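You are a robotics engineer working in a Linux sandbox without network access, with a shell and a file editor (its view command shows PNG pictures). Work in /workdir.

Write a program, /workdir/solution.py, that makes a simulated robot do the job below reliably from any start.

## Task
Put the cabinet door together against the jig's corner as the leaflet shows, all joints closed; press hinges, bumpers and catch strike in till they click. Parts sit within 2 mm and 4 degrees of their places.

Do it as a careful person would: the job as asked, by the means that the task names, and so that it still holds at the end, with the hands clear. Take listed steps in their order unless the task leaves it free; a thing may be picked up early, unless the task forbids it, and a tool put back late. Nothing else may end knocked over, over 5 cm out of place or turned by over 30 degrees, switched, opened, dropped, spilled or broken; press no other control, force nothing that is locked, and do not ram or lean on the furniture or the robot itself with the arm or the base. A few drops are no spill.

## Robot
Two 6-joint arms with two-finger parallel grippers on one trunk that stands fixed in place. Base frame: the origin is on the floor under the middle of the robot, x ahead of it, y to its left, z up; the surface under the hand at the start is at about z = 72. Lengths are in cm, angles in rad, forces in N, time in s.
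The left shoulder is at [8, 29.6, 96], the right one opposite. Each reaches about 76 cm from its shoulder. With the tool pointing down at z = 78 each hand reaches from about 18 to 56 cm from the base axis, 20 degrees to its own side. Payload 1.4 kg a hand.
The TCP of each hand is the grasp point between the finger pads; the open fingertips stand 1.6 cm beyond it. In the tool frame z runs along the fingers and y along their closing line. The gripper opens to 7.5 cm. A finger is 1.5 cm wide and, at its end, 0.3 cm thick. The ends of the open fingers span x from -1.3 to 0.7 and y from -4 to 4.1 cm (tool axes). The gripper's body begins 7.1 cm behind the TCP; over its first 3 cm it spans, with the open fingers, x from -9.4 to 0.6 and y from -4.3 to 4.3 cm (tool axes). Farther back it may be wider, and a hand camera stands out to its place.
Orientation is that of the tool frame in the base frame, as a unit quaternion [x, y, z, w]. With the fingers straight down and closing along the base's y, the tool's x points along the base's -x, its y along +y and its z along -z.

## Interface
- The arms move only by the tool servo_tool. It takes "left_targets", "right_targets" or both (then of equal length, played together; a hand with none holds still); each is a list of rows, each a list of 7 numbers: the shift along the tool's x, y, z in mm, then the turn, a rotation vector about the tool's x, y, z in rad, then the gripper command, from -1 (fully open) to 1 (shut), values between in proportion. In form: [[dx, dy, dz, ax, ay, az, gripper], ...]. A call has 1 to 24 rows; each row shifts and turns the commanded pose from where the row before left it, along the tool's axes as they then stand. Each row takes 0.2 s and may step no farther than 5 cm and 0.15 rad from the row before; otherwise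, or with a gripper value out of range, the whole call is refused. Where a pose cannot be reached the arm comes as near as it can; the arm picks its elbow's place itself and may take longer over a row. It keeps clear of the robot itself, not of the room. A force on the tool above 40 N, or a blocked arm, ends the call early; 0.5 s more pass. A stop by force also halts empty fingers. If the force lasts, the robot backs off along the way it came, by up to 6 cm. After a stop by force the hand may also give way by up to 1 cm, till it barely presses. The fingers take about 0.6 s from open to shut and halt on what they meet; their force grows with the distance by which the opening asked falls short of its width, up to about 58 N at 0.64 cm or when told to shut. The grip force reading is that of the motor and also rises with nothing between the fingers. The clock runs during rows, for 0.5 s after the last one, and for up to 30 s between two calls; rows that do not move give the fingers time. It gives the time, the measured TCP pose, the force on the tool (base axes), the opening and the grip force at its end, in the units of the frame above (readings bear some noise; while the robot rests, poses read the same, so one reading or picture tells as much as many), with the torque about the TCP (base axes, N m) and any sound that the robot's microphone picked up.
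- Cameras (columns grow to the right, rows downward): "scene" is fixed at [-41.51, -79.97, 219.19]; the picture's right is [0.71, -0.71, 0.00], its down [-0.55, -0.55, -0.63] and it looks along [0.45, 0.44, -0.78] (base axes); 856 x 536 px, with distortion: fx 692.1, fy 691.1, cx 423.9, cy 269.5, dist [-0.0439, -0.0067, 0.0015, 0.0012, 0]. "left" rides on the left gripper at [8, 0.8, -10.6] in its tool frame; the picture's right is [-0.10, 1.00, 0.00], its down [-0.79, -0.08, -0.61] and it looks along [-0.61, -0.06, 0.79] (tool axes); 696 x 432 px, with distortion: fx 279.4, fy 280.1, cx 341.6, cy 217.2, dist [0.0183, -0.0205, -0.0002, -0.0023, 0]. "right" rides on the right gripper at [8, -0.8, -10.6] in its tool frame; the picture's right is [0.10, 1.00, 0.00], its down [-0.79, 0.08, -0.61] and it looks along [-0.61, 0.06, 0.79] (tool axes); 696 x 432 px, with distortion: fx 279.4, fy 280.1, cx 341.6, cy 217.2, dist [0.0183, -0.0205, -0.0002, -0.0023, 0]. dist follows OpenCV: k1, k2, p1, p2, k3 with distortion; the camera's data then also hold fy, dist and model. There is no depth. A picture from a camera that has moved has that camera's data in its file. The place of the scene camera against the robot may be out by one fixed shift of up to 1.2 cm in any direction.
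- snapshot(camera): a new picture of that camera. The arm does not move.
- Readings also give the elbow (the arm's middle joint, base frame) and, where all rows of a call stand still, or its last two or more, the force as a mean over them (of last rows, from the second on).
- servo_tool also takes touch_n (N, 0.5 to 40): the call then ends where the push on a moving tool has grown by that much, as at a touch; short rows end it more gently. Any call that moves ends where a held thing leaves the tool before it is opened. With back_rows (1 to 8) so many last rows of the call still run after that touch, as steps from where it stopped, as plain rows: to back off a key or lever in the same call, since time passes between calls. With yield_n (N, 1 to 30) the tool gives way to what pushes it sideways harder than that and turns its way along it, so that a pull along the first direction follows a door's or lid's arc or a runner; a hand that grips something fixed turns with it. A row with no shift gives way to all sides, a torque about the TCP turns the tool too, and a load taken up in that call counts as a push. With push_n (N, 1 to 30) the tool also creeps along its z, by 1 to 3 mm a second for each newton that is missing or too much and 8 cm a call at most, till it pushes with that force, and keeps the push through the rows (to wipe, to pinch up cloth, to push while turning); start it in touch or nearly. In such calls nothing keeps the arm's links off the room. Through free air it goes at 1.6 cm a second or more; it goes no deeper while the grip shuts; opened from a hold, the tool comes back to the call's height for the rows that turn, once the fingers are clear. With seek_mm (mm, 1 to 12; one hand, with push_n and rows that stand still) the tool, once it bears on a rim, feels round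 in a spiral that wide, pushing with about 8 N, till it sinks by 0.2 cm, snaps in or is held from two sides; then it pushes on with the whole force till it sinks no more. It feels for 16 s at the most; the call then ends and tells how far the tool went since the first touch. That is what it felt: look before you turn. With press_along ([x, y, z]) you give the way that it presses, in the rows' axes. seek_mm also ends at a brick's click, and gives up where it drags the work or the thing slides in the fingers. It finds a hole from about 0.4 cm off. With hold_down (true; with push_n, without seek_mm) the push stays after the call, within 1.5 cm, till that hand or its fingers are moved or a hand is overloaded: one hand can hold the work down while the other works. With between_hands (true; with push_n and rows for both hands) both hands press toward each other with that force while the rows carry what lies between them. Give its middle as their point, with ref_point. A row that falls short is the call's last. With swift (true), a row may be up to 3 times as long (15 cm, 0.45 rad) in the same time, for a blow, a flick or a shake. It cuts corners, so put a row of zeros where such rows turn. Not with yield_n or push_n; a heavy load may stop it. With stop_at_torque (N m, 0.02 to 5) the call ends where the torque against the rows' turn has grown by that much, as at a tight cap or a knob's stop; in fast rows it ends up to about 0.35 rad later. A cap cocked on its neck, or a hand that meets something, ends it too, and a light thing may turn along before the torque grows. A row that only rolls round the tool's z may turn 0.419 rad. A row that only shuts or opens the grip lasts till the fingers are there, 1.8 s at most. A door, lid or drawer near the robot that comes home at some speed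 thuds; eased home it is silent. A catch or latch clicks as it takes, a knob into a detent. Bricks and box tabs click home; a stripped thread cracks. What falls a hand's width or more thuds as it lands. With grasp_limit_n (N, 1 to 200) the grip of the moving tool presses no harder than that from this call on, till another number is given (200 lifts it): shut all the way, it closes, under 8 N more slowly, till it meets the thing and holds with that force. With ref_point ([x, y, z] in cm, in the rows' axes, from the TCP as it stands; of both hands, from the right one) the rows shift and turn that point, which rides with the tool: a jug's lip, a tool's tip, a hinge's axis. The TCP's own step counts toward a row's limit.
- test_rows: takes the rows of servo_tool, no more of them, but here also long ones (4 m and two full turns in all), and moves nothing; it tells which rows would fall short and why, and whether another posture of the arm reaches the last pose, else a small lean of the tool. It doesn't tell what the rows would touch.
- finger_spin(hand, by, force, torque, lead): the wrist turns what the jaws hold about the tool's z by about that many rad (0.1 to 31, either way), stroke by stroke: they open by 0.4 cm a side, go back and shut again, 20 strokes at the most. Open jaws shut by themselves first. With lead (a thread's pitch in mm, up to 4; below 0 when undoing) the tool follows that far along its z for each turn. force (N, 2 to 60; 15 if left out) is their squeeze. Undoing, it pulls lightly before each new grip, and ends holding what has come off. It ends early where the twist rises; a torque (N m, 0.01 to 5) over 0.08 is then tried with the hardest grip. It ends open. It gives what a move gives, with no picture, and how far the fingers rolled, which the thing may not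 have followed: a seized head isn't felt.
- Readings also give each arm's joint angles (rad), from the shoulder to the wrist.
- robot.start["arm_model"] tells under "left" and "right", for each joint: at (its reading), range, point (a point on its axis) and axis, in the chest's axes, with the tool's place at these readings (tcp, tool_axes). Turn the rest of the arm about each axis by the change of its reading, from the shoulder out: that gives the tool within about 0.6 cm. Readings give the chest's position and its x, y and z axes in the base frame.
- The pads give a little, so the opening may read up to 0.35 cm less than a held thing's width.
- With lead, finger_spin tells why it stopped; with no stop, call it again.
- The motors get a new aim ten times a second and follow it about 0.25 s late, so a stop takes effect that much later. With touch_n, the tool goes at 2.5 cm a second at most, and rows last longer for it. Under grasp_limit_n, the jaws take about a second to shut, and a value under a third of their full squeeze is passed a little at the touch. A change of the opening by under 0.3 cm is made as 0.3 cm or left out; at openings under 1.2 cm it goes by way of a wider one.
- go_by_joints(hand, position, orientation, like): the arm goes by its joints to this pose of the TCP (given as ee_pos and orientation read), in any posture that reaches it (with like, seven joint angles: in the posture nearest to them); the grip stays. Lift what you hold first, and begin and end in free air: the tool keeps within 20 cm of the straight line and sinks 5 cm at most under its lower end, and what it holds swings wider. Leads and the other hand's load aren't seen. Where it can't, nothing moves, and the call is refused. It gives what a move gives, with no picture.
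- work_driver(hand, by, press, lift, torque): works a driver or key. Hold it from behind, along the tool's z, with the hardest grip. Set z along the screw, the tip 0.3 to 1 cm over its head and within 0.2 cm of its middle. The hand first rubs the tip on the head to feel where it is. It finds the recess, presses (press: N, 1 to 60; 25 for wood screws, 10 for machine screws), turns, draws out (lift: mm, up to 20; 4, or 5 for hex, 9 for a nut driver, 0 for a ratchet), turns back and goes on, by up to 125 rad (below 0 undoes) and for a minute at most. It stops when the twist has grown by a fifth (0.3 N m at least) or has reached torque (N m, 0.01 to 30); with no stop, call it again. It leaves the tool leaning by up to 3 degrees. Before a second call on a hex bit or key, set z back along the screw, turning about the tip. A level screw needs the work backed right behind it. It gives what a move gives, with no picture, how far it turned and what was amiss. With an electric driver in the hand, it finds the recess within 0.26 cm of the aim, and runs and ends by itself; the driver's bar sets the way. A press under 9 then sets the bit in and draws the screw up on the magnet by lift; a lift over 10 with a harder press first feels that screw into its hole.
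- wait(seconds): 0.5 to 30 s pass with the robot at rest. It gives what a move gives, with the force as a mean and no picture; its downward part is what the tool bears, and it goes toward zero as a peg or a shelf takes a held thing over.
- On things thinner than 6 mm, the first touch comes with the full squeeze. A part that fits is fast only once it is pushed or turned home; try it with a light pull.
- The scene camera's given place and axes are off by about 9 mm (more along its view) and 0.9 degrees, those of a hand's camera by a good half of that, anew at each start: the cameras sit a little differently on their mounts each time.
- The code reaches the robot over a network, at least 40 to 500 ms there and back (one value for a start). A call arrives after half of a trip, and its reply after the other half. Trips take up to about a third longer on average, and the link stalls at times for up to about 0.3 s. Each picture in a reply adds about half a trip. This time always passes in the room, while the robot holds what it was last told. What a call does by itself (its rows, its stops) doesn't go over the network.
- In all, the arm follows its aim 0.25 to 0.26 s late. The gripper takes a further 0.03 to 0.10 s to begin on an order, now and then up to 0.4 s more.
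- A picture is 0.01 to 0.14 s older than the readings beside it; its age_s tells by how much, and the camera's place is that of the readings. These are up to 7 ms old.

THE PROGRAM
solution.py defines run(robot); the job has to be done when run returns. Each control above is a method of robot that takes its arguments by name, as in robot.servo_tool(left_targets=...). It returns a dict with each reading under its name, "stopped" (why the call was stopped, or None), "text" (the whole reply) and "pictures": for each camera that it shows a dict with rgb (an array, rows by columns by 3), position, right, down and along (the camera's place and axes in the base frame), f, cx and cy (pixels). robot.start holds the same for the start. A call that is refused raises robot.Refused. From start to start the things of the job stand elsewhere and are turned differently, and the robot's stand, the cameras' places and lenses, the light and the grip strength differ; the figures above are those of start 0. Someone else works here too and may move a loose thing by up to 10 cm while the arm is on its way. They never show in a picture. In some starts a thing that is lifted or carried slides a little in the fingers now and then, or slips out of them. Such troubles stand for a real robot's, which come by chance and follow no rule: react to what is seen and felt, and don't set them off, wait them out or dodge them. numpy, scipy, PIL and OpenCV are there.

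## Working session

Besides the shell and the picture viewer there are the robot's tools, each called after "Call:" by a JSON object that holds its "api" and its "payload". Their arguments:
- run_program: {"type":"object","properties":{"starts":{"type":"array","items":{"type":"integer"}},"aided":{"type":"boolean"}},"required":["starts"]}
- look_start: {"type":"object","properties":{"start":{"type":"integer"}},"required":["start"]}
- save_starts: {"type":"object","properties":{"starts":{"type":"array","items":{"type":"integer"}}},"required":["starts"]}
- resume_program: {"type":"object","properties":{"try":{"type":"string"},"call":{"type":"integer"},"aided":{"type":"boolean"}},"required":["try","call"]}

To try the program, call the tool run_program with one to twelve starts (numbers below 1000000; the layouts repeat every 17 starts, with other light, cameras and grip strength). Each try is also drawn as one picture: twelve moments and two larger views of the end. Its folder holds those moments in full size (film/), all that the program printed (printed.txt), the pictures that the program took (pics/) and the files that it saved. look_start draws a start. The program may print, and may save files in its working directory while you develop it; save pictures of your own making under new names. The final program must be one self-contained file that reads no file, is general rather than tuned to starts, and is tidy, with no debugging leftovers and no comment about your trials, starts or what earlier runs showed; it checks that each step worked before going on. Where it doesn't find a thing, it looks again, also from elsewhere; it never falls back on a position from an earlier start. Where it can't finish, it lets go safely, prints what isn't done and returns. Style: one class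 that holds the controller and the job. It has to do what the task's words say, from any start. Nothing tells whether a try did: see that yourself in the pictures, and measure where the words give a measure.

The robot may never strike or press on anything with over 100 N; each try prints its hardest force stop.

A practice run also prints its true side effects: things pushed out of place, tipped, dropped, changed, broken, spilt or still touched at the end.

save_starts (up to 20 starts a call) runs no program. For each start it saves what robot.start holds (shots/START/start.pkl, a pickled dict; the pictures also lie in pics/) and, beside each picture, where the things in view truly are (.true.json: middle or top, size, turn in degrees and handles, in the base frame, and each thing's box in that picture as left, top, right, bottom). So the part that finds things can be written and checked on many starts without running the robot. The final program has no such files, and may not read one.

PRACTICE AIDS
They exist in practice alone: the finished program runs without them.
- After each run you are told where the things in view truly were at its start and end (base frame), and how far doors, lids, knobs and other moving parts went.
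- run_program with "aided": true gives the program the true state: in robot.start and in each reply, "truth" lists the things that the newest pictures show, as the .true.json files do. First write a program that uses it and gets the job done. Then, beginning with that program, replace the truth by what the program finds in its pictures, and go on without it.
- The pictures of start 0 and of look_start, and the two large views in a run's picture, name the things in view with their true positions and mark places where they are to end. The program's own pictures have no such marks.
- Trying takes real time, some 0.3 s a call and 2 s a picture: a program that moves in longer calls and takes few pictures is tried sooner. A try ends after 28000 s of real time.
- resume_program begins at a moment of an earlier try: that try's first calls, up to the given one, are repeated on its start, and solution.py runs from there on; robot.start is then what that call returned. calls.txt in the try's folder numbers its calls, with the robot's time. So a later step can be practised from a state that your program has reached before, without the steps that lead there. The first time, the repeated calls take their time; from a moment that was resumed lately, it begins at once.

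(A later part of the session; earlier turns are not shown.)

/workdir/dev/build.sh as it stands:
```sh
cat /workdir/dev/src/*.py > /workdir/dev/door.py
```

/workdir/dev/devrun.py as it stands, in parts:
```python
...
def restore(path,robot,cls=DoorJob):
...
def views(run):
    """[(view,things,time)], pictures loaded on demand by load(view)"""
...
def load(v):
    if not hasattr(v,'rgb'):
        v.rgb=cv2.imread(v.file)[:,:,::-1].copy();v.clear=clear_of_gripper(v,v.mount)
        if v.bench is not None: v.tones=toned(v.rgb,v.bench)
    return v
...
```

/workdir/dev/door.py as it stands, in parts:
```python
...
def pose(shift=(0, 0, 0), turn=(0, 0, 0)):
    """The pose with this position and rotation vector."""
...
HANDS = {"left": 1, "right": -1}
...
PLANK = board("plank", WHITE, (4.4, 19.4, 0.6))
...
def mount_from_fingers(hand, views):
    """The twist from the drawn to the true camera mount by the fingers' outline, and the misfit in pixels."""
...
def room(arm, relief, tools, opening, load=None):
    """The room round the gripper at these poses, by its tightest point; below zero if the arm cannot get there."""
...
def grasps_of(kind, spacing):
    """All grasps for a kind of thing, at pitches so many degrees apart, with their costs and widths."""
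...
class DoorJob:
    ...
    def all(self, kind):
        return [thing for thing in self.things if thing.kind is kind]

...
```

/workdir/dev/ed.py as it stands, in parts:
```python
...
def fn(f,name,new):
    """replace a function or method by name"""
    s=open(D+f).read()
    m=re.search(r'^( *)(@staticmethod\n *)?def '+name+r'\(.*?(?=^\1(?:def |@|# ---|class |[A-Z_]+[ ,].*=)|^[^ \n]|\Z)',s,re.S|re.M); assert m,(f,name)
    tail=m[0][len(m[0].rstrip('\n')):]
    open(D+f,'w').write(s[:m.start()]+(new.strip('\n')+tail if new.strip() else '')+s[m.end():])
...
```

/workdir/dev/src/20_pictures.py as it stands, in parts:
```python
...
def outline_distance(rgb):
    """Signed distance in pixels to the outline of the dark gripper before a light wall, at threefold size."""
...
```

```bash
cd /workdir; cat dev/src/20_pictures.py; cat > dev/mont.py <<'E'
import sys,cv2,numpy as np
fs=sys.argv[2:];n=int(sys.argv[1]);ims=[cv2.imread(f) for f in fs]
ims=[cv2.resize(i,(696,432)) for i in ims]
for i,f in zip(ims,fs): cv2.putText(i,f.split('/')[-1],(5,15),0,.5,(0,0,255),1)
while len(ims)%n: ims.append(ims[0]*0)
m=np.vstack([np.hstack(ims[i:i+n]) for i in range(0,len(ims),n)])
if n>2: m=cv2.resize(m,None,fx=.75,fy=.75,interpolation=cv2.INTER_AREA)
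cv2.imwrite('/workdir/v/a.png',m)
E
P=runs/037_start42/pics; python3 dev/mont.py 2 $P/023_left.png $P/025_right.png $P/029_left.png $P/031_right.png
```

```text
# ---------------------------------------------------------------- pictures

BENCH_TONE = np.float32([55, 100, 128])
# By material: how its tones step at its outline, from outside to inside.
TINTS = {WOOD: [2, 0, 0], WHITE: [1, 0.5, 0], PLATE: [2, 0, 0], METAL: [0, 1, 0], RUBBER: [-0.3, 1, 0]}


def pixels(view, local):
    """Where points given in the camera's frame appear in its picture."""
    depth = np.maximum(local[..., 2], 0.5)
    x, y = local[..., 0] / depth, local[..., 1] / depth
    k1, k2, p1, p2 = view.distortion[:4].tolist()
    r = np.minimum(x * x + y * y, 3.2)
    gain = 1 + r * (k1 + r * k2)
    (fx, _, cx), (_, fy, cy) = view.lens[:2].tolist()
    return np.stack([fx * (x * gain + 2 * p1 * x * y + p2 * (r + 2 * x * x)) + cx,
                     fy * (y * gain + p1 * (r + 2 * y * y) + 2 * p2 * x * y) + cy], -1).astype(np.float32)


def sample(image, spots, mode=cv2.INTER_LINEAR):
    """The image's values at these pixel positions; zero outside it."""
    flat = spots.reshape(-1, 2).astype(np.float32)
    padded = np.concatenate([flat, np.zeros((1024 - len(flat) % 1024, 2), np.float32)]).reshape(-1, 1024, 2)
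    values = cv2.remap(image, padded, None, mode).reshape(-1, *image.shape[2:])[:len(flat)]
    return values.reshape(spots.shape[:-1] + image.shape[2:])


def project(view, points):
    """Pixels of base-frame points, and which of them the picture shows clear of the gripper."""
    back = inv(view.pose).astype(points.dtype)
    local = points @ back[:3, :3].T + back[:3, 3]
    spots = pixels(view, local)
    return spots, (local[..., 2] > 1) & (sample(view.clear, spots, cv2.INTER_NEAREST) > 0)


def rays(view, spots):
    """Directions of these pixels in the camera's frame, at unit depth."""
    flat = cv2.undistortPointsIter(np.asarray(spots, float).reshape(-1, 1, 2), view.lens, view.distortion, None, None,
                                   (cv2.TERM_CRITERIA_COUNT, 20, 0)).reshape(-1, 2)
    return np.column_stack([flat, np.ones(len(flat))])


def paint(image, view, pieces, value, margin=0):
    """Fills in the outlines of convex pieces given in the camera's frame."""
    for piece in pieces:
        outline = cv2.convexHull(np.round(pixels(view, piece) * 8).astype(np.int32))
        cv2.fillConvexPoly(image, outline, value, shift=3)
        if margin:
            cv2.polylines(image, [outline], True, value, 2 * margin, shift=3)
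    return image


def clear_of_gripper(view, mount):
    """The mask of pixels that show neither the camera's own gripper nor the lens's rim."""
    rows, columns = view.rgb.shape[:2]
    mask = np.zeros((rows, columns), np.uint8)
    cv2.circle(mask, (columns // 2, rows // 2), int(1.3 * view.lens[0, 0]), 1, -1)
    mask[:2], mask[-2:], mask[:, :2], mask[:, -2:] = 0, 0, 0, 0
    pieces = [side for i in range(len(FINGER) - 1) for side in finger_points(view.opening, FINGER[i:i + 2])]
    pieces.append(grid([-9.4, 0.8], [-4.6, 4.6], [-9, -6.3]))
    return paint(mask, view, [apply(inv(mount), piece) for piece in pieces], 0, margin=3)


def log_tones(rgb):
    """Brightness, blueness and greenness, as logarithms: a shadow changes the first one alone."""
    logs = np.log(rgb.astype(np.float32) + 6)
    return logs @ np.array([[1 / 3, -1, -0.5], [1 / 3, 0, 1], [1 / 3, 1, -0.5]], np.float32)


def bench_tone(views, points):
    """The log_tones of the bench top, the brownest thing among these points, as one camera sees it."""
    sights = [(view, *project(view, points)) for view in views]
    tones = log_tones(np.concatenate([sample(cv2.blur(view.rgb, (3, 3)), spots[seen]) for view, spots, seen in sights]))
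    brown = np.abs(tones[:, 1] - np.percentile(tones[:, 1], 12)) < 0.06
    return np.median(tones[brown], 0)


def toned(rgb, bench):
    """The picture in brightness, blueness and greenness, scaled so that the bench top reads BENCH_TONE."""
    tones = log_tones(cv2.GaussianBlur(rgb.astype(np.float32), (0, 0), 0.6)) - bench
    tones[..., 0] = np.exp(tones[..., 0]) - 1
    return np.clip(BENCH_TONE + 0.5 + tones * np.float32([BENCH_TONE[0], 100, 100]), 0, 255).astype(np.uint8)


def likeness(tones, colour):
    """From 0 to 1, how much these tones look like that material."""
    light, blue, green = np.moveaxis(tones.astype(np.float32) - BENCH_TONE, -1, 0)

    def above(values, low, high):
        return np.clip((values - low) / (high - low), 0, 1)

    if colour == TABLE:
        return above(blue, 30, 15) * above(green, -11, -6)
    if colour == WOOD:
        return above(light + blue, -10, 90) * above(blue, 48, 36)
    if colour == WHITE:
        return above(light, 5, 50) * above(blue, 30, 45)
    if colour == PLATE:
        return above(green, -4, -10) * above(light, 10, -15)
    if colour == METAL:
        return above(blue - 22 * above(light, 5, -25), 25, 45)
    return above(blue, 45, 70) * above(light, 10, -10)


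def plane(low, high, step, z):
    """A level grid of points, x along the rows and y along the columns."""
    xs, ys = np.arange(low[0], high[0], step), np.arange(low[1], high[1], step)
    return grid(xs, ys, [z]).astype(np.float32).reshape(len(xs), len(ys), 3)


# ---------------------------------------------------------------- calibration

def outline_distance(rgb):
    """Signed distance in pixels to the outline of the dark gripper before a light wall, at threefold size."""
    grey = cv2.resize(rgb.mean(2, dtype=np.float32), None, fx=3, fy=3, interpolation=cv2.INTER_CUBIC)
    split = cv2.threshold(rgb.mean(2).astype(np.uint8), 0, 1, cv2.THRESH_OTSU)[0]
    low, high = (cv2.blur(spread(grey, np.ones((25, 25))), (9, 9)) for spread in (cv2.erode, cv2.dilate))
    dark = grey < np.where((low < split) & (high > split) & (high - low > 70), (low + high) / 2, split)
    outlines = cv2.findContours(dark.astype(np.uint8), cv2.RETR_EXTERNAL, cv2.CHAIN_APPROX_NONE)[0]
    inside = cv2.drawContours(np.zeros(dark.shape, np.uint8), [max(outlines, key=cv2.contourArea)], -1, 1, -1)
    distance = cv2.distanceTransform(1 - inside, cv2.DIST_L2, 5) - cv2.distanceTransform(inside, cv2.DIST_L2, 5)
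    return cv2.GaussianBlur(distance + inside - np.float32(0.5), (0, 0), 1.2) / 3


def mount_from_fingers(hand, views):
    """The twist from the drawn to the true camera mount by the fingers' outline, and the misfit in pixels."""
    maps = [outline_distance(view.rgb) for view in views]
    along = np.linspace(0, 1, 7)[:, None, None]
    edges = FINGER_EDGES[:, 1:4] * (1 - along) + FINGER_EDGES[:, 4:] * along

    def misfit(scaled):
        back, parts = inv(nudged(drawn_mount(hand), scaled * MOUNT_SPREAD)), []
        for view, distance in zip(views, maps):
            points = (edges + FINGER_EDGES[:, :1] * view.opening / 2 * Y).reshape(-1, 3) * [1, HANDS[hand], 1]
            spots = pixels(view, apply(back, points)) * 3 + 1
            parts.append(ndimage.map_coordinates(distance, spots.T[::-1], order=1, mode="nearest"))
        return np.concatenate(parts + [0.3 * scaled])

    def slopes(scaled):
        return optimize.approx_fprime(scaled, misfit, 0.01)

    fit = optimize.least_squares(misfit, np.zeros(6), slopes, loss="soft_l1", f_scale=0.5)
    return fit.x * MOUNT_SPREAD, np.percentile(np.abs(fit.fun), 80)


def matched_features(views, level):
    """Features of the bench in all views: the view and the ray of each, and the pairs that look alike."""
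    sift = cv2.SIFT_create(contrastThreshold=0.015, edgeThreshold=6, enable_precise_upscale=True)
    found = []
    for view in views:
        y = view.pose[1, 3]
        points = plane([14, y - 33], [76, y + 33], 0.12, level)
        spots, seen = project(view, points)
        flat = sample(cv2.cvtColor(view.rgb, cv2.COLOR_RGB2GRAY), spots, cv2.INTER_CUBIC)
        keys = sift.detect(flat, cv2.erode(seen.astype(np.uint8), np.ones((11, 11))))
        keys = [cv2.KeyPoint(*key.pt, key.size, 0, key.response, key.octave)
                for key in {key.pt: key for key in keys if key.size < 12}.values()]
        looks = sift.compute(flat, keys)[1]
        at = np.array([key.pt for key in keys])
        places = points[0, 0] + np.column_stack([at[:, ::-1] * 0.12, np.zeros(len(at))])
        found.append((places, rays(view, project(view, places)[0]), np.sqrt(looks / looks.sum(1, keepdims=True))))
    first = np.cumsum([0] + [len(places) for places, _, _ in found])
    pairs = []
    for (i, a), (j, b) in itertools.combinations(enumerate(found), 2):
        alike = (a[2] @ b[2].T) * (length(a[0][:, None] - b[0]) < 8)
        rows, best = np.arange(len(alike)), alike.argmax(1)
        second, top = np.partition(alike, -2)[:, -2:].T
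        good = (alike.argmax(0)[best] == rows) & (top > 0.9) & (1 - top < 0.55 * (1 - second))
        if good.sum() >= 8:
            pairs.append(np.column_stack([first[i] + rows[good], first[j] + best[good]]))
    owners = np.repeat(np.arange(len(views)), np.diff(first))
    return owners, np.concatenate([ray for _, ray, _ in found]), np.concatenate(pairs)


def true_frames(hand, state, joints, terms):
    """The frames of forward by a calibration state: the joints' errors, the camera mount's, then the robot's pose."""
    return pose(state[24:27], state[27:30]) @ forward(hand, joints + (terms * state[:18].reshape(3, 6)).sum(-2))


def modelled_cameras(views, state):
    """Camera poses and their derivatives by the state, which goes on with a small twist for each view."""
    hand, terms = views[0].hand, np.array([view.terms for view in views])
    frames = true_frames(hand, state, np.array([view.joints for view in views]), terms)
    cameras = frames[:, -1] @ nudged(drawn_mount(hand), state[18:24])
    by_joints = np.tile(jacobian(hand, frames, cameras[:, :3, 3]).transpose(0, 2, 1), 3) * terms.reshape(-1, 1, 18)
    by_base = [carried(state[24:27], camera[:3, 3]) for camera in cameras]
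    slopes = np.concatenate([by_joints, np.kron(np.eye(2), frames[:, -1, :3, :3]), by_base], 2).reshape(-1, 30)
    return nudged(cameras, state[30:].reshape(-1, 6)), np.hstack([slopes, np.eye(len(slopes))])


def adjust_bundle(views, state, prior, spread, sightings, level, level_spread, scales):
    """Fits the state and the landmarks to sightings (view, landmark, ray).

    Returns them, the state's information matrix and each sighting's misfit in pixels.
    """
    owners, marks, directions = sightings
    count, rows, focal = marks.max() + 1, np.arange(len(marks) + 1), views[0].lens[0, 0]
    cameras = modelled_cameras(views, state)[0][owners]
    sight = np.einsum("nij,nj->ni", cameras[:, :3, :3], directions)
    hits = cameras[:, :3, 3] + sight * ((level - cameras[:, 2, 3]) / sight[:, 2])[:, None]
    points = np.column_stack([np.bincount(marks, column) / np.bincount(marks) for column in hits.T])
    for scale in scales:
        cameras, slopes = modelled_cameras(views, state)
        turn, reach = cameras[owners, :3, :3], points[marks] - cameras[owners, :3, 3]
        local = np.einsum("nji,nj->ni", turn, reach)
        image = local[:, :2] / local[:, 2:]
        error = (directions[:, :2] - image) * focal
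        weight = 2 / scale / np.sqrt(1 + (length(error) / scale) ** 2)
        by_point = (np.eye(3)[:2] - image[:, :, None] * Z) @ turn.transpose(0, 2, 1)
        by_point *= (weight * focal / local[:, 2])[:, None, None]
        by_camera = np.concatenate([-by_point, np.cross(by_point, reach[:, None])], 2)
        blocks = np.tile(np.diag([0.01, 0.01, level_spread ** -2]), (count, 1, 1))
        np.add.at(blocks, marks, by_point.transpose(0, 2, 1) @ by_point)
        undo = sparse.bsr_matrix((np.linalg.inv(blocks), np.arange(count), np.arange(count + 1)))
        by_point = sparse.bsr_matrix((by_point, marks, rows))
        by_camera = sparse.bsr_matrix((by_camera, owners, rows), (2 * len(marks), 6 * len(views)))
        pull, mixed = (error * weight[:, None]).ravel(), by_camera.T @ by_point
        point_pull = by_point.T @ pull + np.outer(level - points[:, 2], Z).ravel() / level_spread ** 2
        normal = slopes.T @ (by_camera.T @ by_camera - mixed @ undo @ mixed.T).toarray() @ slopes
        drive = slopes.T @ (by_camera.T @ pull - mixed @ (undo @ point_pull))
        normal += np.diag(spread ** -2)
        step = np.linalg.solve(normal, drive + (prior - state) / spread ** 2)
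        state = state + step
        points += (undo @ (point_pull - mixed.T @ (slopes @ step))).reshape(-1, 3)
    return state, points, normal, length(error)


def calibration(views, mount, level):
    """The state of modelled_cameras that explains how the bench looks in one arm's views, and its information matrix."""
    prior = np.r_[JOINT_ERRORS.ravel(), mount, np.zeros(6 + 6 * len(views))]
    spread = np.r_[JOINT_ERROR_SPREAD.ravel(), np.repeat([0.015, 0.0007, 1e-5, 1e-6], 3), np.tile(VIEW_SPREAD, len(views))]
    owners, directions, pairs = matched_features(views, level)
    ends = pairs.ravel()
    sightings = owners[ends], np.arange(len(ends)) // 2, directions[ends]
    state, points, _, misfit = adjust_bundle(views, prior, prior, spread, sightings, level, 1.0, np.geomspace(60, 3, 9))
    pairs = pairs[(misfit.reshape(-1, 2).max(1) < 2.5) & (np.abs(points[:, 2] - level) < 3)]
    tracks = connected_components(sparse.coo_matrix((np.ones(len(pairs)), pairs.T), (len(owners),) * 2), False)[1]
    sizes, seen_from = np.bincount(tracks), np.bincount(np.unique(np.column_stack([tracks, owners]), axis=0)[:, 0])
    keep = ((sizes >= 3) & (sizes == seen_from))[tracks]
    sightings = owners[keep], np.unique(tracks[keep], return_inverse=True)[1], directions[keep]
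    scales = np.r_[np.geomspace(4, 0.6, 6), [0.6] * 5]
    state, _, information, _ = adjust_bundle(views, state, prior, spread, sightings, level, 100.0, scales)
    information[24:30] = information[:, 24:30] = 0
    return state, information
```

View /workdir/v/a.png

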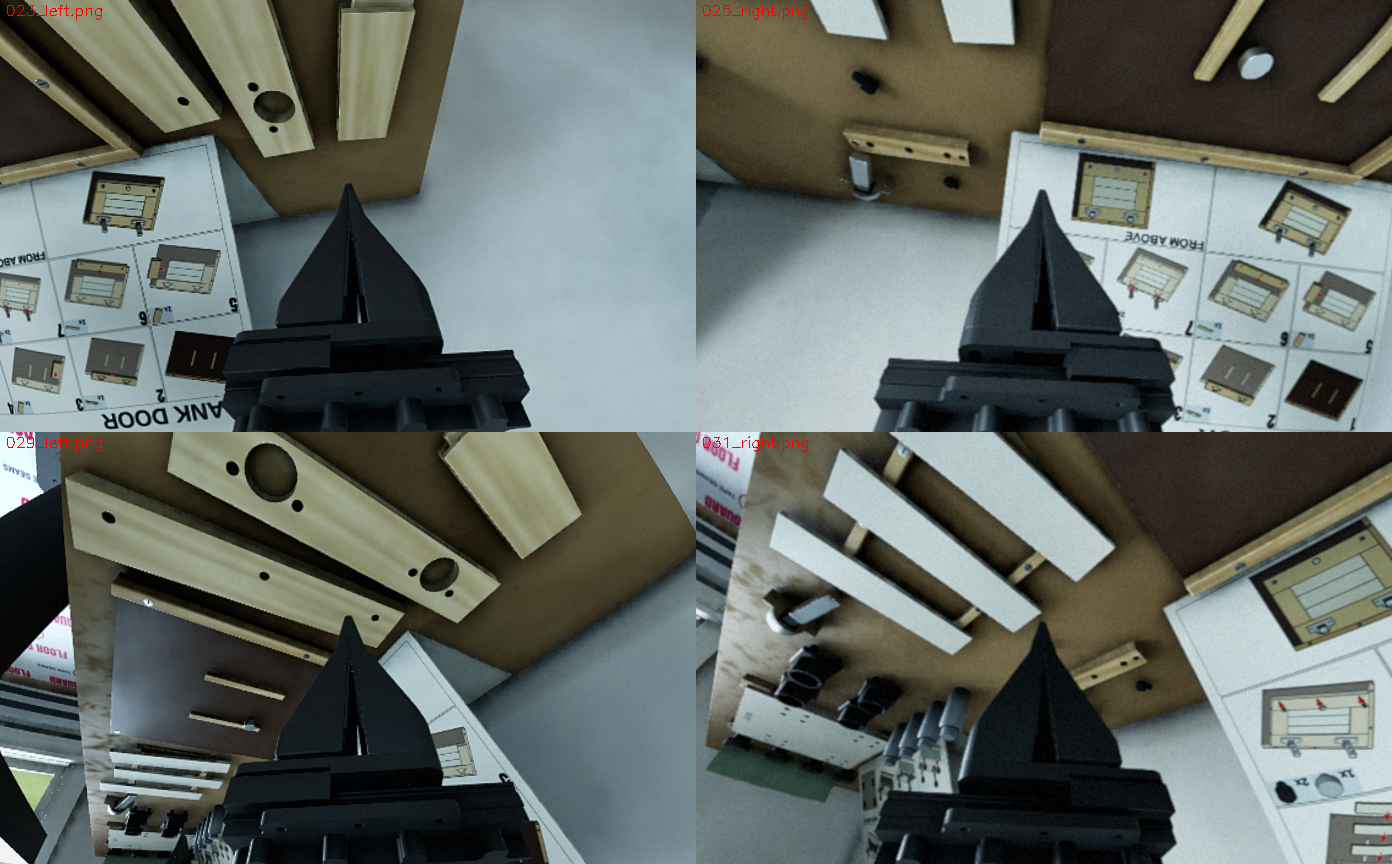

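```bash
cd /workdir/dev; cat > c42.py <<'E'
from devrun import *
import sys
for s in sys.argv[1:]:
    vs=views(s)
    for hand in HANDS:
        own=[load(v) for v in vs[:4] if v.hand==hand]
        print(s,hand,[v.opening for v in own],*mount_from_fingers(hand,own))
E
python3 c42.py 037_start42 037_start34 037_start45; cd ..; P=runs/037_start42/pics; python3 dev/mont.py 2 $P/004_left.png $P/006_right.png $P/009_left.png $P/012_right.png
```

```text
037_start42 left [7.5, 4.0] [-0.02 -0.49 -0.36 -0.01  0.    0.  ] 0.17522764205932617
037_start42 right [7.5, 4.0] [ 34.32  40.9  -88.13   0.2    0.11  -0.18] 41.94099426269531
037_start34 left [7.49, 4.01] [ 0.41 -0.53  0.25 -0.   -0.01  0.01] 0.1727108210325241
037_start34 right [7.49, 4.01] [-0.39 -0.14 -0.13  0.01 -0.   -0.  ] 0.20807398855686188
037_start45 left [7.49, 3.99] [ 0.38 -0.46 -0.74 -0.    0.   -0.01] 0.14233022928237915
037_start45 right [7.49, 3.99] [ 0.58 -0.13 -0.81 -0.    0.   -0.  ] 0.1705382615327835
```

View /workdir/v/a.png

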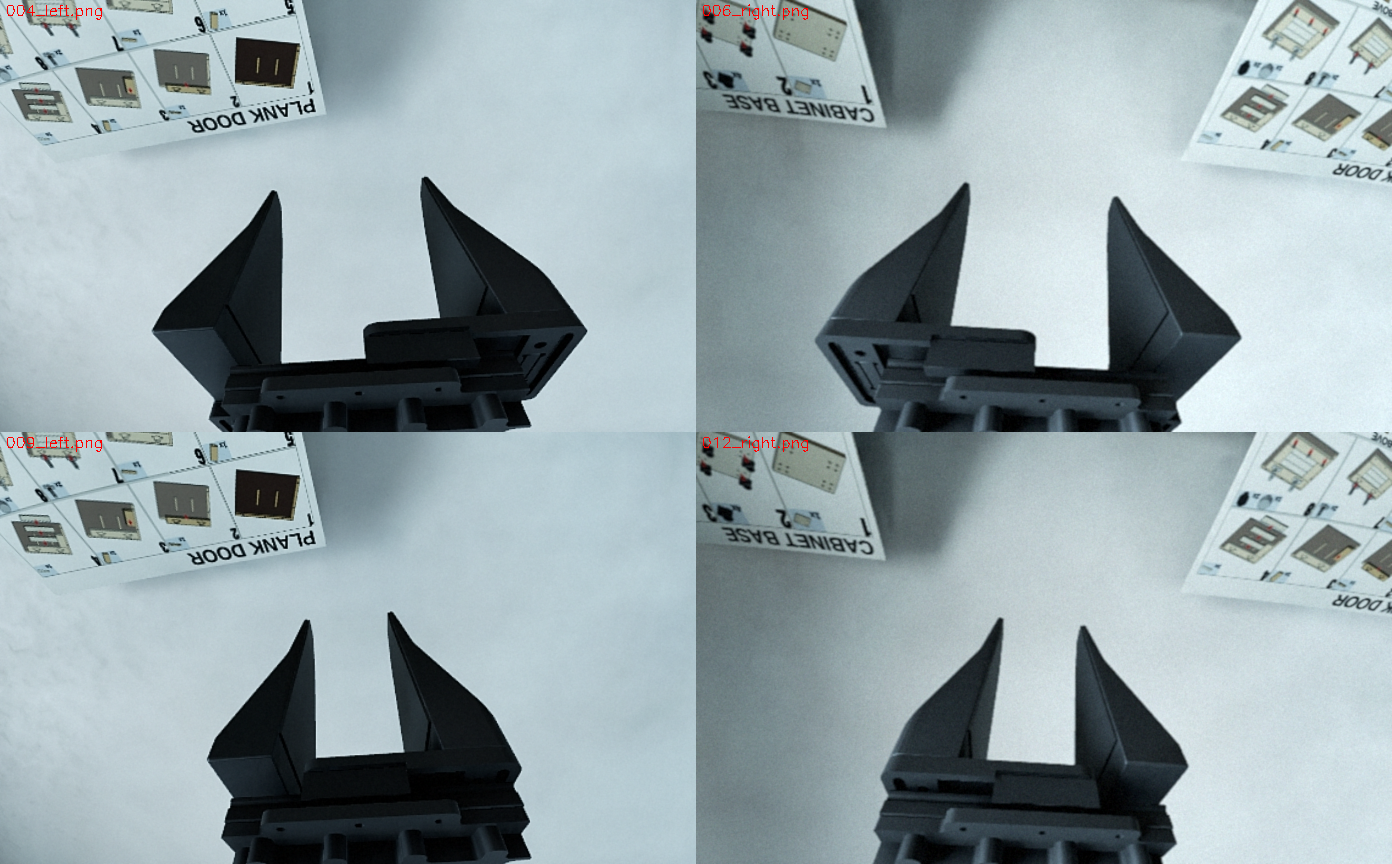

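```bash
cd /workdir/dev; cat ed.py; cp -r src src_bak5; cat > e.py <<'E'
from ed import *
fn('20_pictures.py','outline_distance','''def outline_distance(rgb):
    """Signed distance in pixels to the outline of the dark gripper before a light wall, at threefold size."""
    grey = cv2.resize(rgb.mean(2, dtype=np.float32), None, fx=3, fy=3, interpolation=cv2.INTER_CUBIC)
    rows, columns = grey.shape
    split = cv2.threshold(grey[rows // 2:, columns // 5:-columns // 5].clip(0, 255).astype(np.uint8), 0, 1, cv2.THRESH_OTSU)[0]
    low, high = (cv2.blur(spread(grey, np.ones((25, 25))), (9, 9)) for spread in (cv2.erode, cv2.dilate))
    dark = grey < np.where((low < split) & (high > split) & (high - low > 70), (low + high) / 2, split)
    outlines = cv2.findContours(dark.astype(np.uint8), cv2.RETR_EXTERNAL, cv2.CHAIN_APPROX_NONE)[0]
    gripper = max(outlines, key=lambda outline: cv2.pointPolygonTest(outline, (columns / 2, 0.95 * rows), True))
    inside = cv2.drawContours(np.zeros(dark.shape, np.uint8), [gripper], -1, 1, -1)
    distance = cv2.distanceTransform(1 - inside, cv2.DIST_L2, 5) - cv2.distanceTransform(inside, cv2.DIST_L2, 5)
    return cv2.GaussianBlur(distance + inside - np.float32(0.5), (0, 0), 1.2) / 3
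''')
E
python3 e.py; sh build.sh; python3 c42.py 037_start{42,34,35,36,37,39,43,45,50} 2>&1 | cut -c1-110; cd ..; ls runs/037_start39/pics/*.png | tail -8;  ls runs/037_start45/pics/*.png | tail -6; python3 dev/mont.py 2 $(ls runs/037_start39/pics/*.png | tail -2) $(ls runs/037_start45/pics/*.png | tail -2)
```

```text
import re
D='/workdir/dev/src/'
def sub(f,a,b,n=1):
    s=open(D+f).read(); assert a in s,(f,a); open(D+f,'w').write(s.replace(a,b) if n==0 else s.replace(a,b,n))
def fn(f,name,new):
    """replace a function or method by name"""
    s=open(D+f).read()
    m=re.search(r'^( *)(@staticmethod\n *)?def '+name+r'\(.*?(?=^\1(?:def |@|# ---|class |[A-Z_]+[ ,].*=)|^[^ \n]|\Z)',s,re.S|re.M); assert m,(f,name)
    tail=m[0][len(m[0].rstrip('\n')):]
    open(D+f,'w').write(s[:m.start()]+(new.strip('\n')+tail if new.strip() else '')+s[m.end():])
def add(f,new):
    s=open(D+f).read(); open(D+f,'w').write(s.rstrip('\n')+'\n'+new.rstrip('\n')+'\n')
037_start42 left [7.5, 4.0] [-0.02 -0.49 -0.36 -0.01  0.    0.  ] 0.17522764205932617
037_start42 right [7.5, 4.0] [ 0.2  -0.17 -0.32  0.01  0.   -0.01] 0.17552828788757324
037_start34 left [7.49, 4.01] [ 0.41 -0.53  0.25 -0.   -0.01  0.01] 0.1727108210325241
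037_start34 right [7.49, 4.01] [-0.39 -0.14 -0.13  0.01 -0.   -0.  ] 0.20807398855686188
037_start35 left [7.51, 4.01] [-0.43 -0.05  0.54 -0.01 -0.   -0.  ] 0.13736963272094727
037_start35 right [7.51, 4.01] [-0.69  0.19  0.04  0.01 -0.    0.  ] 0.19323745369911194
037_start36 left [7.5, 4.0] [-0.3   0.55  0.66 -0.    0.    0.  ] 0.17926853895187378
037_start36 right [7.5, 4.0] [ 0.34  0.45  0.05  0.01  0.   -0.  ] 0.19568267464637756
037_start37 left [7.5, 4.0] [ 0.26 -0.34 -0.69  0.   -0.   -0.01] 0.14736725389957428
037_start37 right [7.5, 4.0] [ 0.61 -0.51 -0.34  0.01 -0.01  0.  ] 0.2104899138212204
037_start39 left [7.49, 4.01] [ 0.4  -0.24 -0.26 -0.   -0.    0.01] 0.2456596940755844
037_start39 right [7.49, 4.01] [-0.01 -0.04 -0.17  0.   -0.   -0.01] 0.21174010634422302
037_start43 left [7.5, 4.0] [ 0.09 -0.83  0.04  0.02 -0.   -0.01] 0.1665492057800293
037_start43 right [7.5, 4.0] [-0.64  0.06  0.59 -0.   -0.01  0.01] 0.14628949761390686
037_start45 left [7.49, 3.99] [ 0.38 -0.46 -0.74 -0.    0.   -0.01] 0.14233022928237915
037_start45 right [7.49, 3.99] [ 0.58 -0.13 -0.81 -0.    0.   -0.  ] 0.1702209860086441
037_start50 left [7.5, 4.0] [-0.31 -0.16  0.79 -0.   -0.   -0.  ] 0.2083296924829483
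037_start50 right [7.5, 4.0] [ 0.5  -0.31 -0.29  0.   -0.    0.  ] 0.1496141403913498
runs/037_start39/pics/481_right.png
runs/037_start39/pics/485_right.png
runs/037_start39/pics/498_right.png
runs/037_start39/pics/501_right.png
runs/037_start39/pics/504_right.png
runs/037_start39/pics/507_right.png
runs/037_start39/pics/511_right.png
runs/037_start39/pics/514_right.png
runs/037_start45/pics/540_left.png
runs/037_start45/pics/545_right.png
runs/037_start45/pics/548_right.png
runs/037_start45/pics/551_right.png
runs/037_start45/pics/554_right.png
runs/037_start45/pics/557_right.png
```

View /workdir/v/a.png

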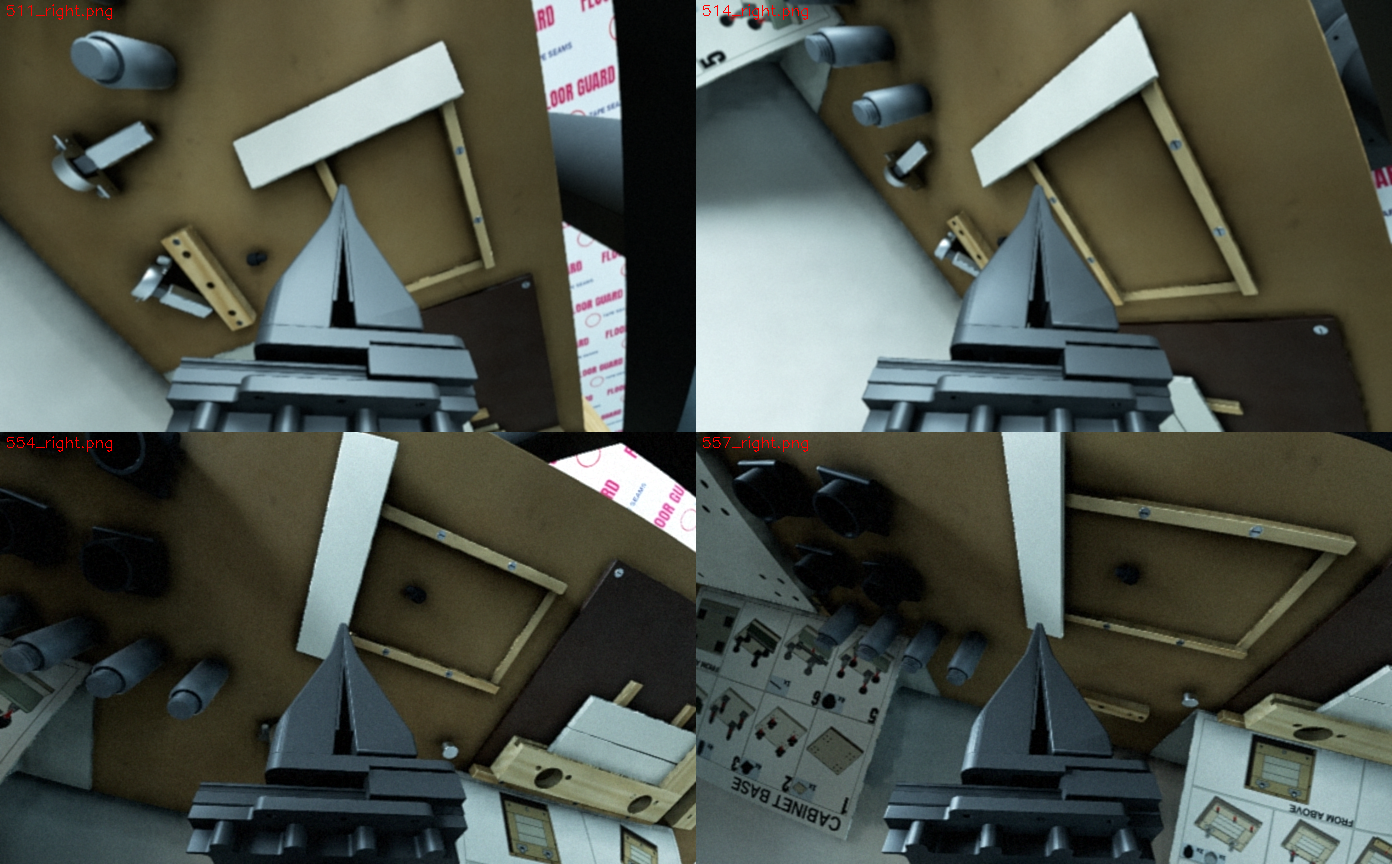

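```bash
cd /workdir/dev; cat > d1.py <<'E'
from devrun import *
import sys
def show(j,f='/workdir/v/a.png',without=None):
    r=j.relief()[...,0]
    im=np.clip((r+0.6)/6,0,1)**.5*255
    im=cv2.applyColorMap(im.astype(np.uint8),cv2.COLORMAP_VIRIDIS)[::-1,::-1]
    cv2.imwrite(f,cv2.resize(im,None,fx=1.3,fy=1.3,interpolation=cv2.INTER_NEAREST))
if __name__=='__main__':
  for run,ck_ in (('037_start39','b4'),('037_start45','b4')):
    j=restore(f'/workdir/runs/{run}/ck_{ck_}.pkl',None)
    t=[t for t in j.all(PLANK) if not t.home][0]
    print(t.pose)
    kind=t.kind;grasps,costs,widths=grasps_of(kind,7.5)
    relief,around=j.relief(t),j.relief()
    tools=(t.pose@kind.turns)[:,None]@grasps
    print('level',np.abs(tools[...,2,1]).min())
    for arm in j.arms:
        for rel,sp in ((relief,0),(around,.6),(around,1.1),(around,1.9)):
            r=room(arm,rel,tools,4.4+sp); print(arm.hand,sp,r.max(),(r>0.1).sum())
    show(j,f'/workdir/v/{run[-2:]}.png')
  cv2.imwrite('/workdir/v/a.png',np.vstack([cv2.imread(f'/workdir/v/{n}.png') for n in (39,45)]))
E
python3 d1.py
```

```text
[[ -0.03  -1.     0.   -13.78]
 [  0.97  -0.03  -0.25 -53.59]
 [  0.25  -0.01   0.97   0.39]
 [  0.     0.     0.     1.  ]]
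level 0.2531858290532636
left 0 -1.0 0
left 0.6 -1.0 0
left 1.1 -1.0 0
left 1.9 -1.0 0
right 0 -0.08208394050598145 0
right 0.6 -0.17692875862121582 0
right 1.1 -0.16058826446533203 0
right 1.9 -0.36313724517822266 0
[[ -0.11  -0.99   0.   -17.  ]
 [  0.97  -0.11  -0.2  -55.01]
 [  0.2   -0.02   0.98   0.26]
 [  0.     0.     0.     1.  ]]
level 0.20209271361988737
left 0 -1.0 0
left 0.6 -1.0 0
left 1.1 -1.0 0
left 1.9 -1.0 0
right 0 0.13843035697937012 6
right 0.6 0.0 0
right 1.1 0.0 0
right 1.9 -0.04554557800292969 0
```

View /workdir/v/a.png

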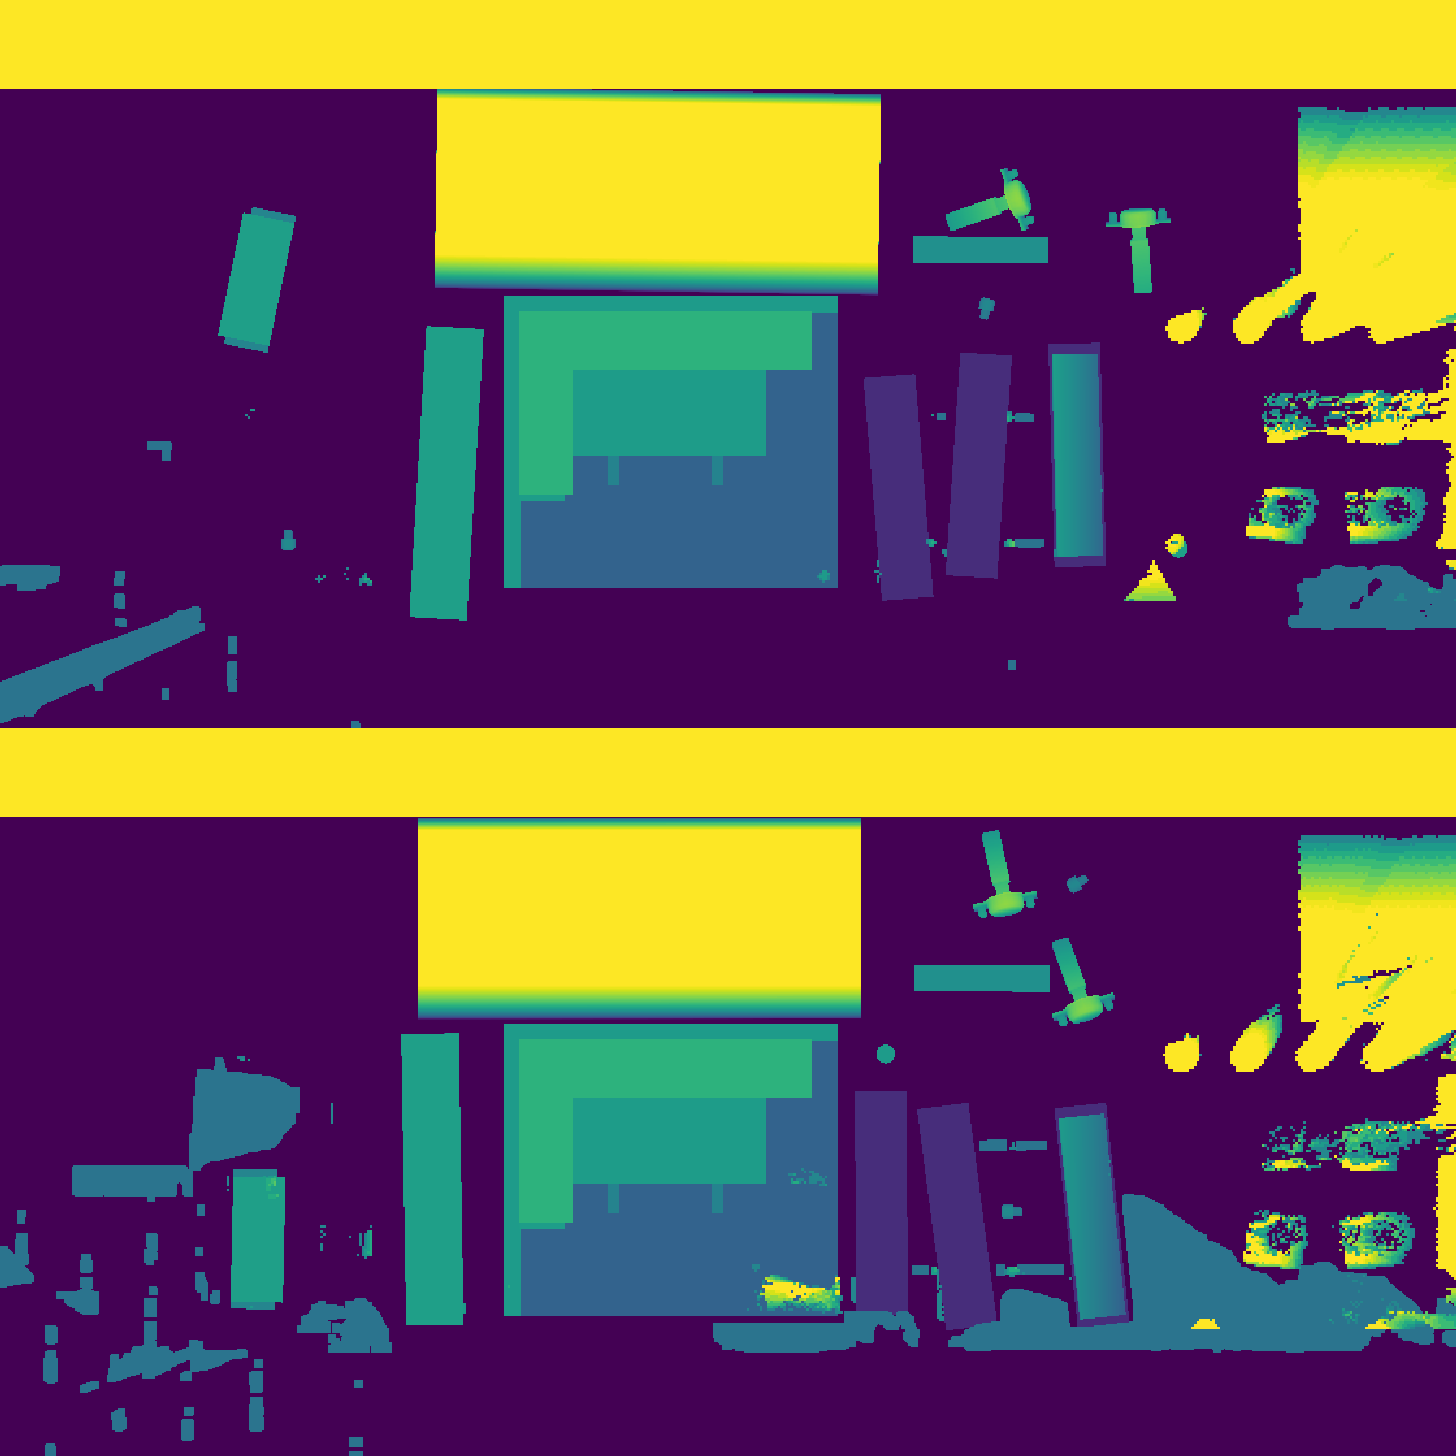

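```bash
cd /workdir; cat > dev/lg.sh <<'E'
#!/bin/sh
# lg.sh run t0 t1
awk -v a=$2 -v b=$3 '{ if (match($0,/^\[[0-9]+\]/)) t=substr($0,2,RLENGTH-2)+0; if (t>=a && t<=b && $0!="") print }' /workdir/runs/$1/printed.txt | sed 's/  */ /g; s/\[ /[/g; s/ \]/]/g; s/-0\. /0 /g; s/-0\.\]/0]/g; s/0\. /0 /g' | cut -c1-${4:-200}
E
chmod +x dev/lg.sh; dev/lg.sh 037_start34 1490 1772 330
```

```text
[1490] plan hinge l inf = inf+2.2+inf+0.0 GOAL [-2.2 -6. 1.9] 1.0 z [-0.51 0.69 -0.51] [-0.26 0 0.97] cam 0.9 0.3 w 1.7 0.6 
[1490] plan hinge r 54.2 = 7.0+4.2+4.5+38.6 stage [-16.5 7.5 1.3] -0.3 z [0.33 -0.55 -0.77] [0.21 0.61 -0.77] cam -0.6 -0.6 w 1.25 1.9 
[1490] plan hinge r 54.2 = 7.0+4.2+4.5+38.6 stage [-16.5 7.5 1.3] -0.3 z [0.33 -0.55 -0.77] [0.21 0.61 -0.77] cam -0.6 -0.6 w 1.25 1.9 
[1510] STOPPED stopped in row 24 (right hand): the force on the tool passed its limit at 40 N (the readings are from after the stop); the commanded pose is now the measured one []
[1510] FAILED the right hand was None
[1522] find hinge 0.82 [13.46 -45.89 1.71] [0.64 0.71 -0.3]
[1522] find hinge 0.42 [13.85 -45.49 0.19] [0.12 -0.05 0.99]
[1522] find hinge 0.42 [13.91 -45.44 0.01] [0.12 -0.04 0.99]
[1522] find hinge 0.3 [13.58 -44.15 1.33] [0.75 0.58 -0.32]
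[1522] plan hinge r 58.0 = 10.6+4.1+4.8+38.6 stage [-16.5 7.5 1.3] -0.3 z [0.32 -0.59 -0.74] [0.21 0.61 -0.77] cam -0.6 -0.6 w 1.25 1.9 
[1539] fit hinge 0.73 [0.22 0.13 -0.54 0.01 -0.05 0.05] [13.68 -45.75 1.17]
[1554] closed 1.27 [0.05 0.01 0 0 0 0.]
[1557] fit hinge 0.0 [0.05 0.07 0.26 0 0 0.] [13.49 -45.71 4.77]
[1557] in hand False 1.27 [0.24 -2.61 -0.55]
[1572] fit hinge 0.45 [-0.03 0.01 0.08 -0.09 0 -0.02] [-16.86 6.93 3.58]
[1572] in hand True 1.27 [-0.07 -2.62 -0.56]
[1584] put -0.02 [0.1 0.15 0.01 0.01 -0.01 0.]
[1589] plan hinge l 33.3 = 3.1+2.2+1.2+26.9 stage [-24. 22.5 1.3] -0.3 z [-0.13 0 -0.99] [0.07 -0.11 -0.99] cam 0.1 0.1 w 1.7 1.9 
[1612] fit hinge 0.98 [0.24 -0.27 0.32 0.02 0.05 0.05] [-16.17 7.36 1.58]
[1621] closed 1.7 [0.06 -0.03 0.07 0 -0.01 0.]
[1625] fit hinge 1.0 [-0.02 0.01 -0.25 0 0.04 0] [-15.95 7.5 5.52]
[1625] in hand True 1.7 [1.74 -0.01 2.99]
[1633] fit hinge 0.87 [-0.01 0 0.08 -0.01 0 0] [-24.18 22.51 4.4]
[1633] in hand True 1.7 [1.64 -0.03 3.02]
[1641] put 0.47 [0.04 0 0.44 -0.01 0 -0.01]
[1646] plan hinge l 18.8 = 2.1+1.8+2.7+12.2 stage [-1.5 20 0.6] 1.0 z [-0.35 0.62 -0.71] [0.43 -0.75 -0.5] cam 0.7 -0.9 w 1.7 1.9 
[1661] fit hinge 1.18 [0.09 -0.06 0.28 0 0.01 0.02] [-23.85 22.52 1.54]
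[1677] closed 1.7 [0.13 0.11 0.46 0.01 0 -0.01]
[1680] fit hinge 1.09 [-0.08 0.09 -0.17 -0.01 -0.01 0.01] [-24.18 22.41 3.67]
[1680] in hand True 1.7 [2.13 0.01 4.68]
[1689] fit hinge 0.05 [0.05 -0.14 0.02 0.03 0.02 0] [-1.5 19.87 2.81]
[1689] in hand False 1.7 [2.13 0.01 4.68]
[1699] put -0.0 [0.13 -0.11 0.02 -0.01 -0.01 0.]
[1704] plan hinge l 4.4 = 1.6+1.5+1.3+0.0 GOAL [-2.2 -6. 1.9] 1.0 z [0 0 -1.] [0 0 -1.] cam -0.0 -0.0 w 1.7 1.9 
[1717] fit hinge 1.03 [0.19 -0.34 0.66 0.03 0.01 -0.01] [-1.16 19.46 1.26]
[1723] closed 1.73 [0.04 0.02 0.02 0 -0.01 0.]
[1727] fit hinge 0.96 [-0.08 0.02 -0.23 0.03 0.02 0] [-1.27 19.47 4.95]
[1727] in hand True 1.73 [0.58 -0.02 6.16]
[1735] fit hinge 0.7 [0.09 0 -0.12 0 0 0] [-2.34 -5.83 4.83]
[1735] in hand True 1.73 [0.47 -0.02 6.29]
[1744] fit hinge stile 0.96 [0.01 0.01 -0.07 0 0 0.01] [-2.74 -13.99 0.88]
[1744] fit hinge 0.77 [0.23 0 0 0 0 0.] [-2.89 -6.2 3.03]
[1744] at [-0.61 -0.06 0.] way [0.97 0.26 0.] turn [0.06 0.01 -0.51]
[1750] touched 0 [-0.41 -0.05 -0.01]
[1754] swept [0.32 0.07 -0.67]
[1755] press 6 [0.01 0 -0.03] [0.7, -0.5, 7.2]
[1757] press 12 [0.01 0.01 -0.15] [1.0, -0.4, 11.9]
[1758] press 17 [-0.04 0.03 -0.19] [1.4, 0.3, 16.8]
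[1760] press 22 [-0.05 -0.01 -0.21] [0.6, -0.3, 22.0]
[1761] press 26 [-0.02 0 -0.19] [-0.7, -0.2, 24.3]
[1763] press 30 [-0.26 0.07 -0.33] [-0.8, -0.7, 29.1]
[1764] HEARD heard: snap []
[1764] press 34 [-0.7 0.11 -0.77] [0.4, -0.4, 32.6]
CHECKPOINT h1 call 943 t 1772.2
 cpu 204 rss 243
[1772] plan hinge l inf = inf+2.2+inf+0.0 GOAL [-2.2 -22. 1.9] 1.0 z [-0.51 0.69 -0.51] [-0.26 0 0.97] cam 0.9 0.3 w 1.7 0.6 
[1772] plan hinge l inf = inf+2.2+inf+0.0 GOAL [-2.2 -22. 1.9] 1.0 z [-0.51 0.69 -0.51] [-0.26 0 0.97] cam 0.9 0.3 w 1.7 0.6 
[1772] FAILED no hand gets the hinge to its place
```

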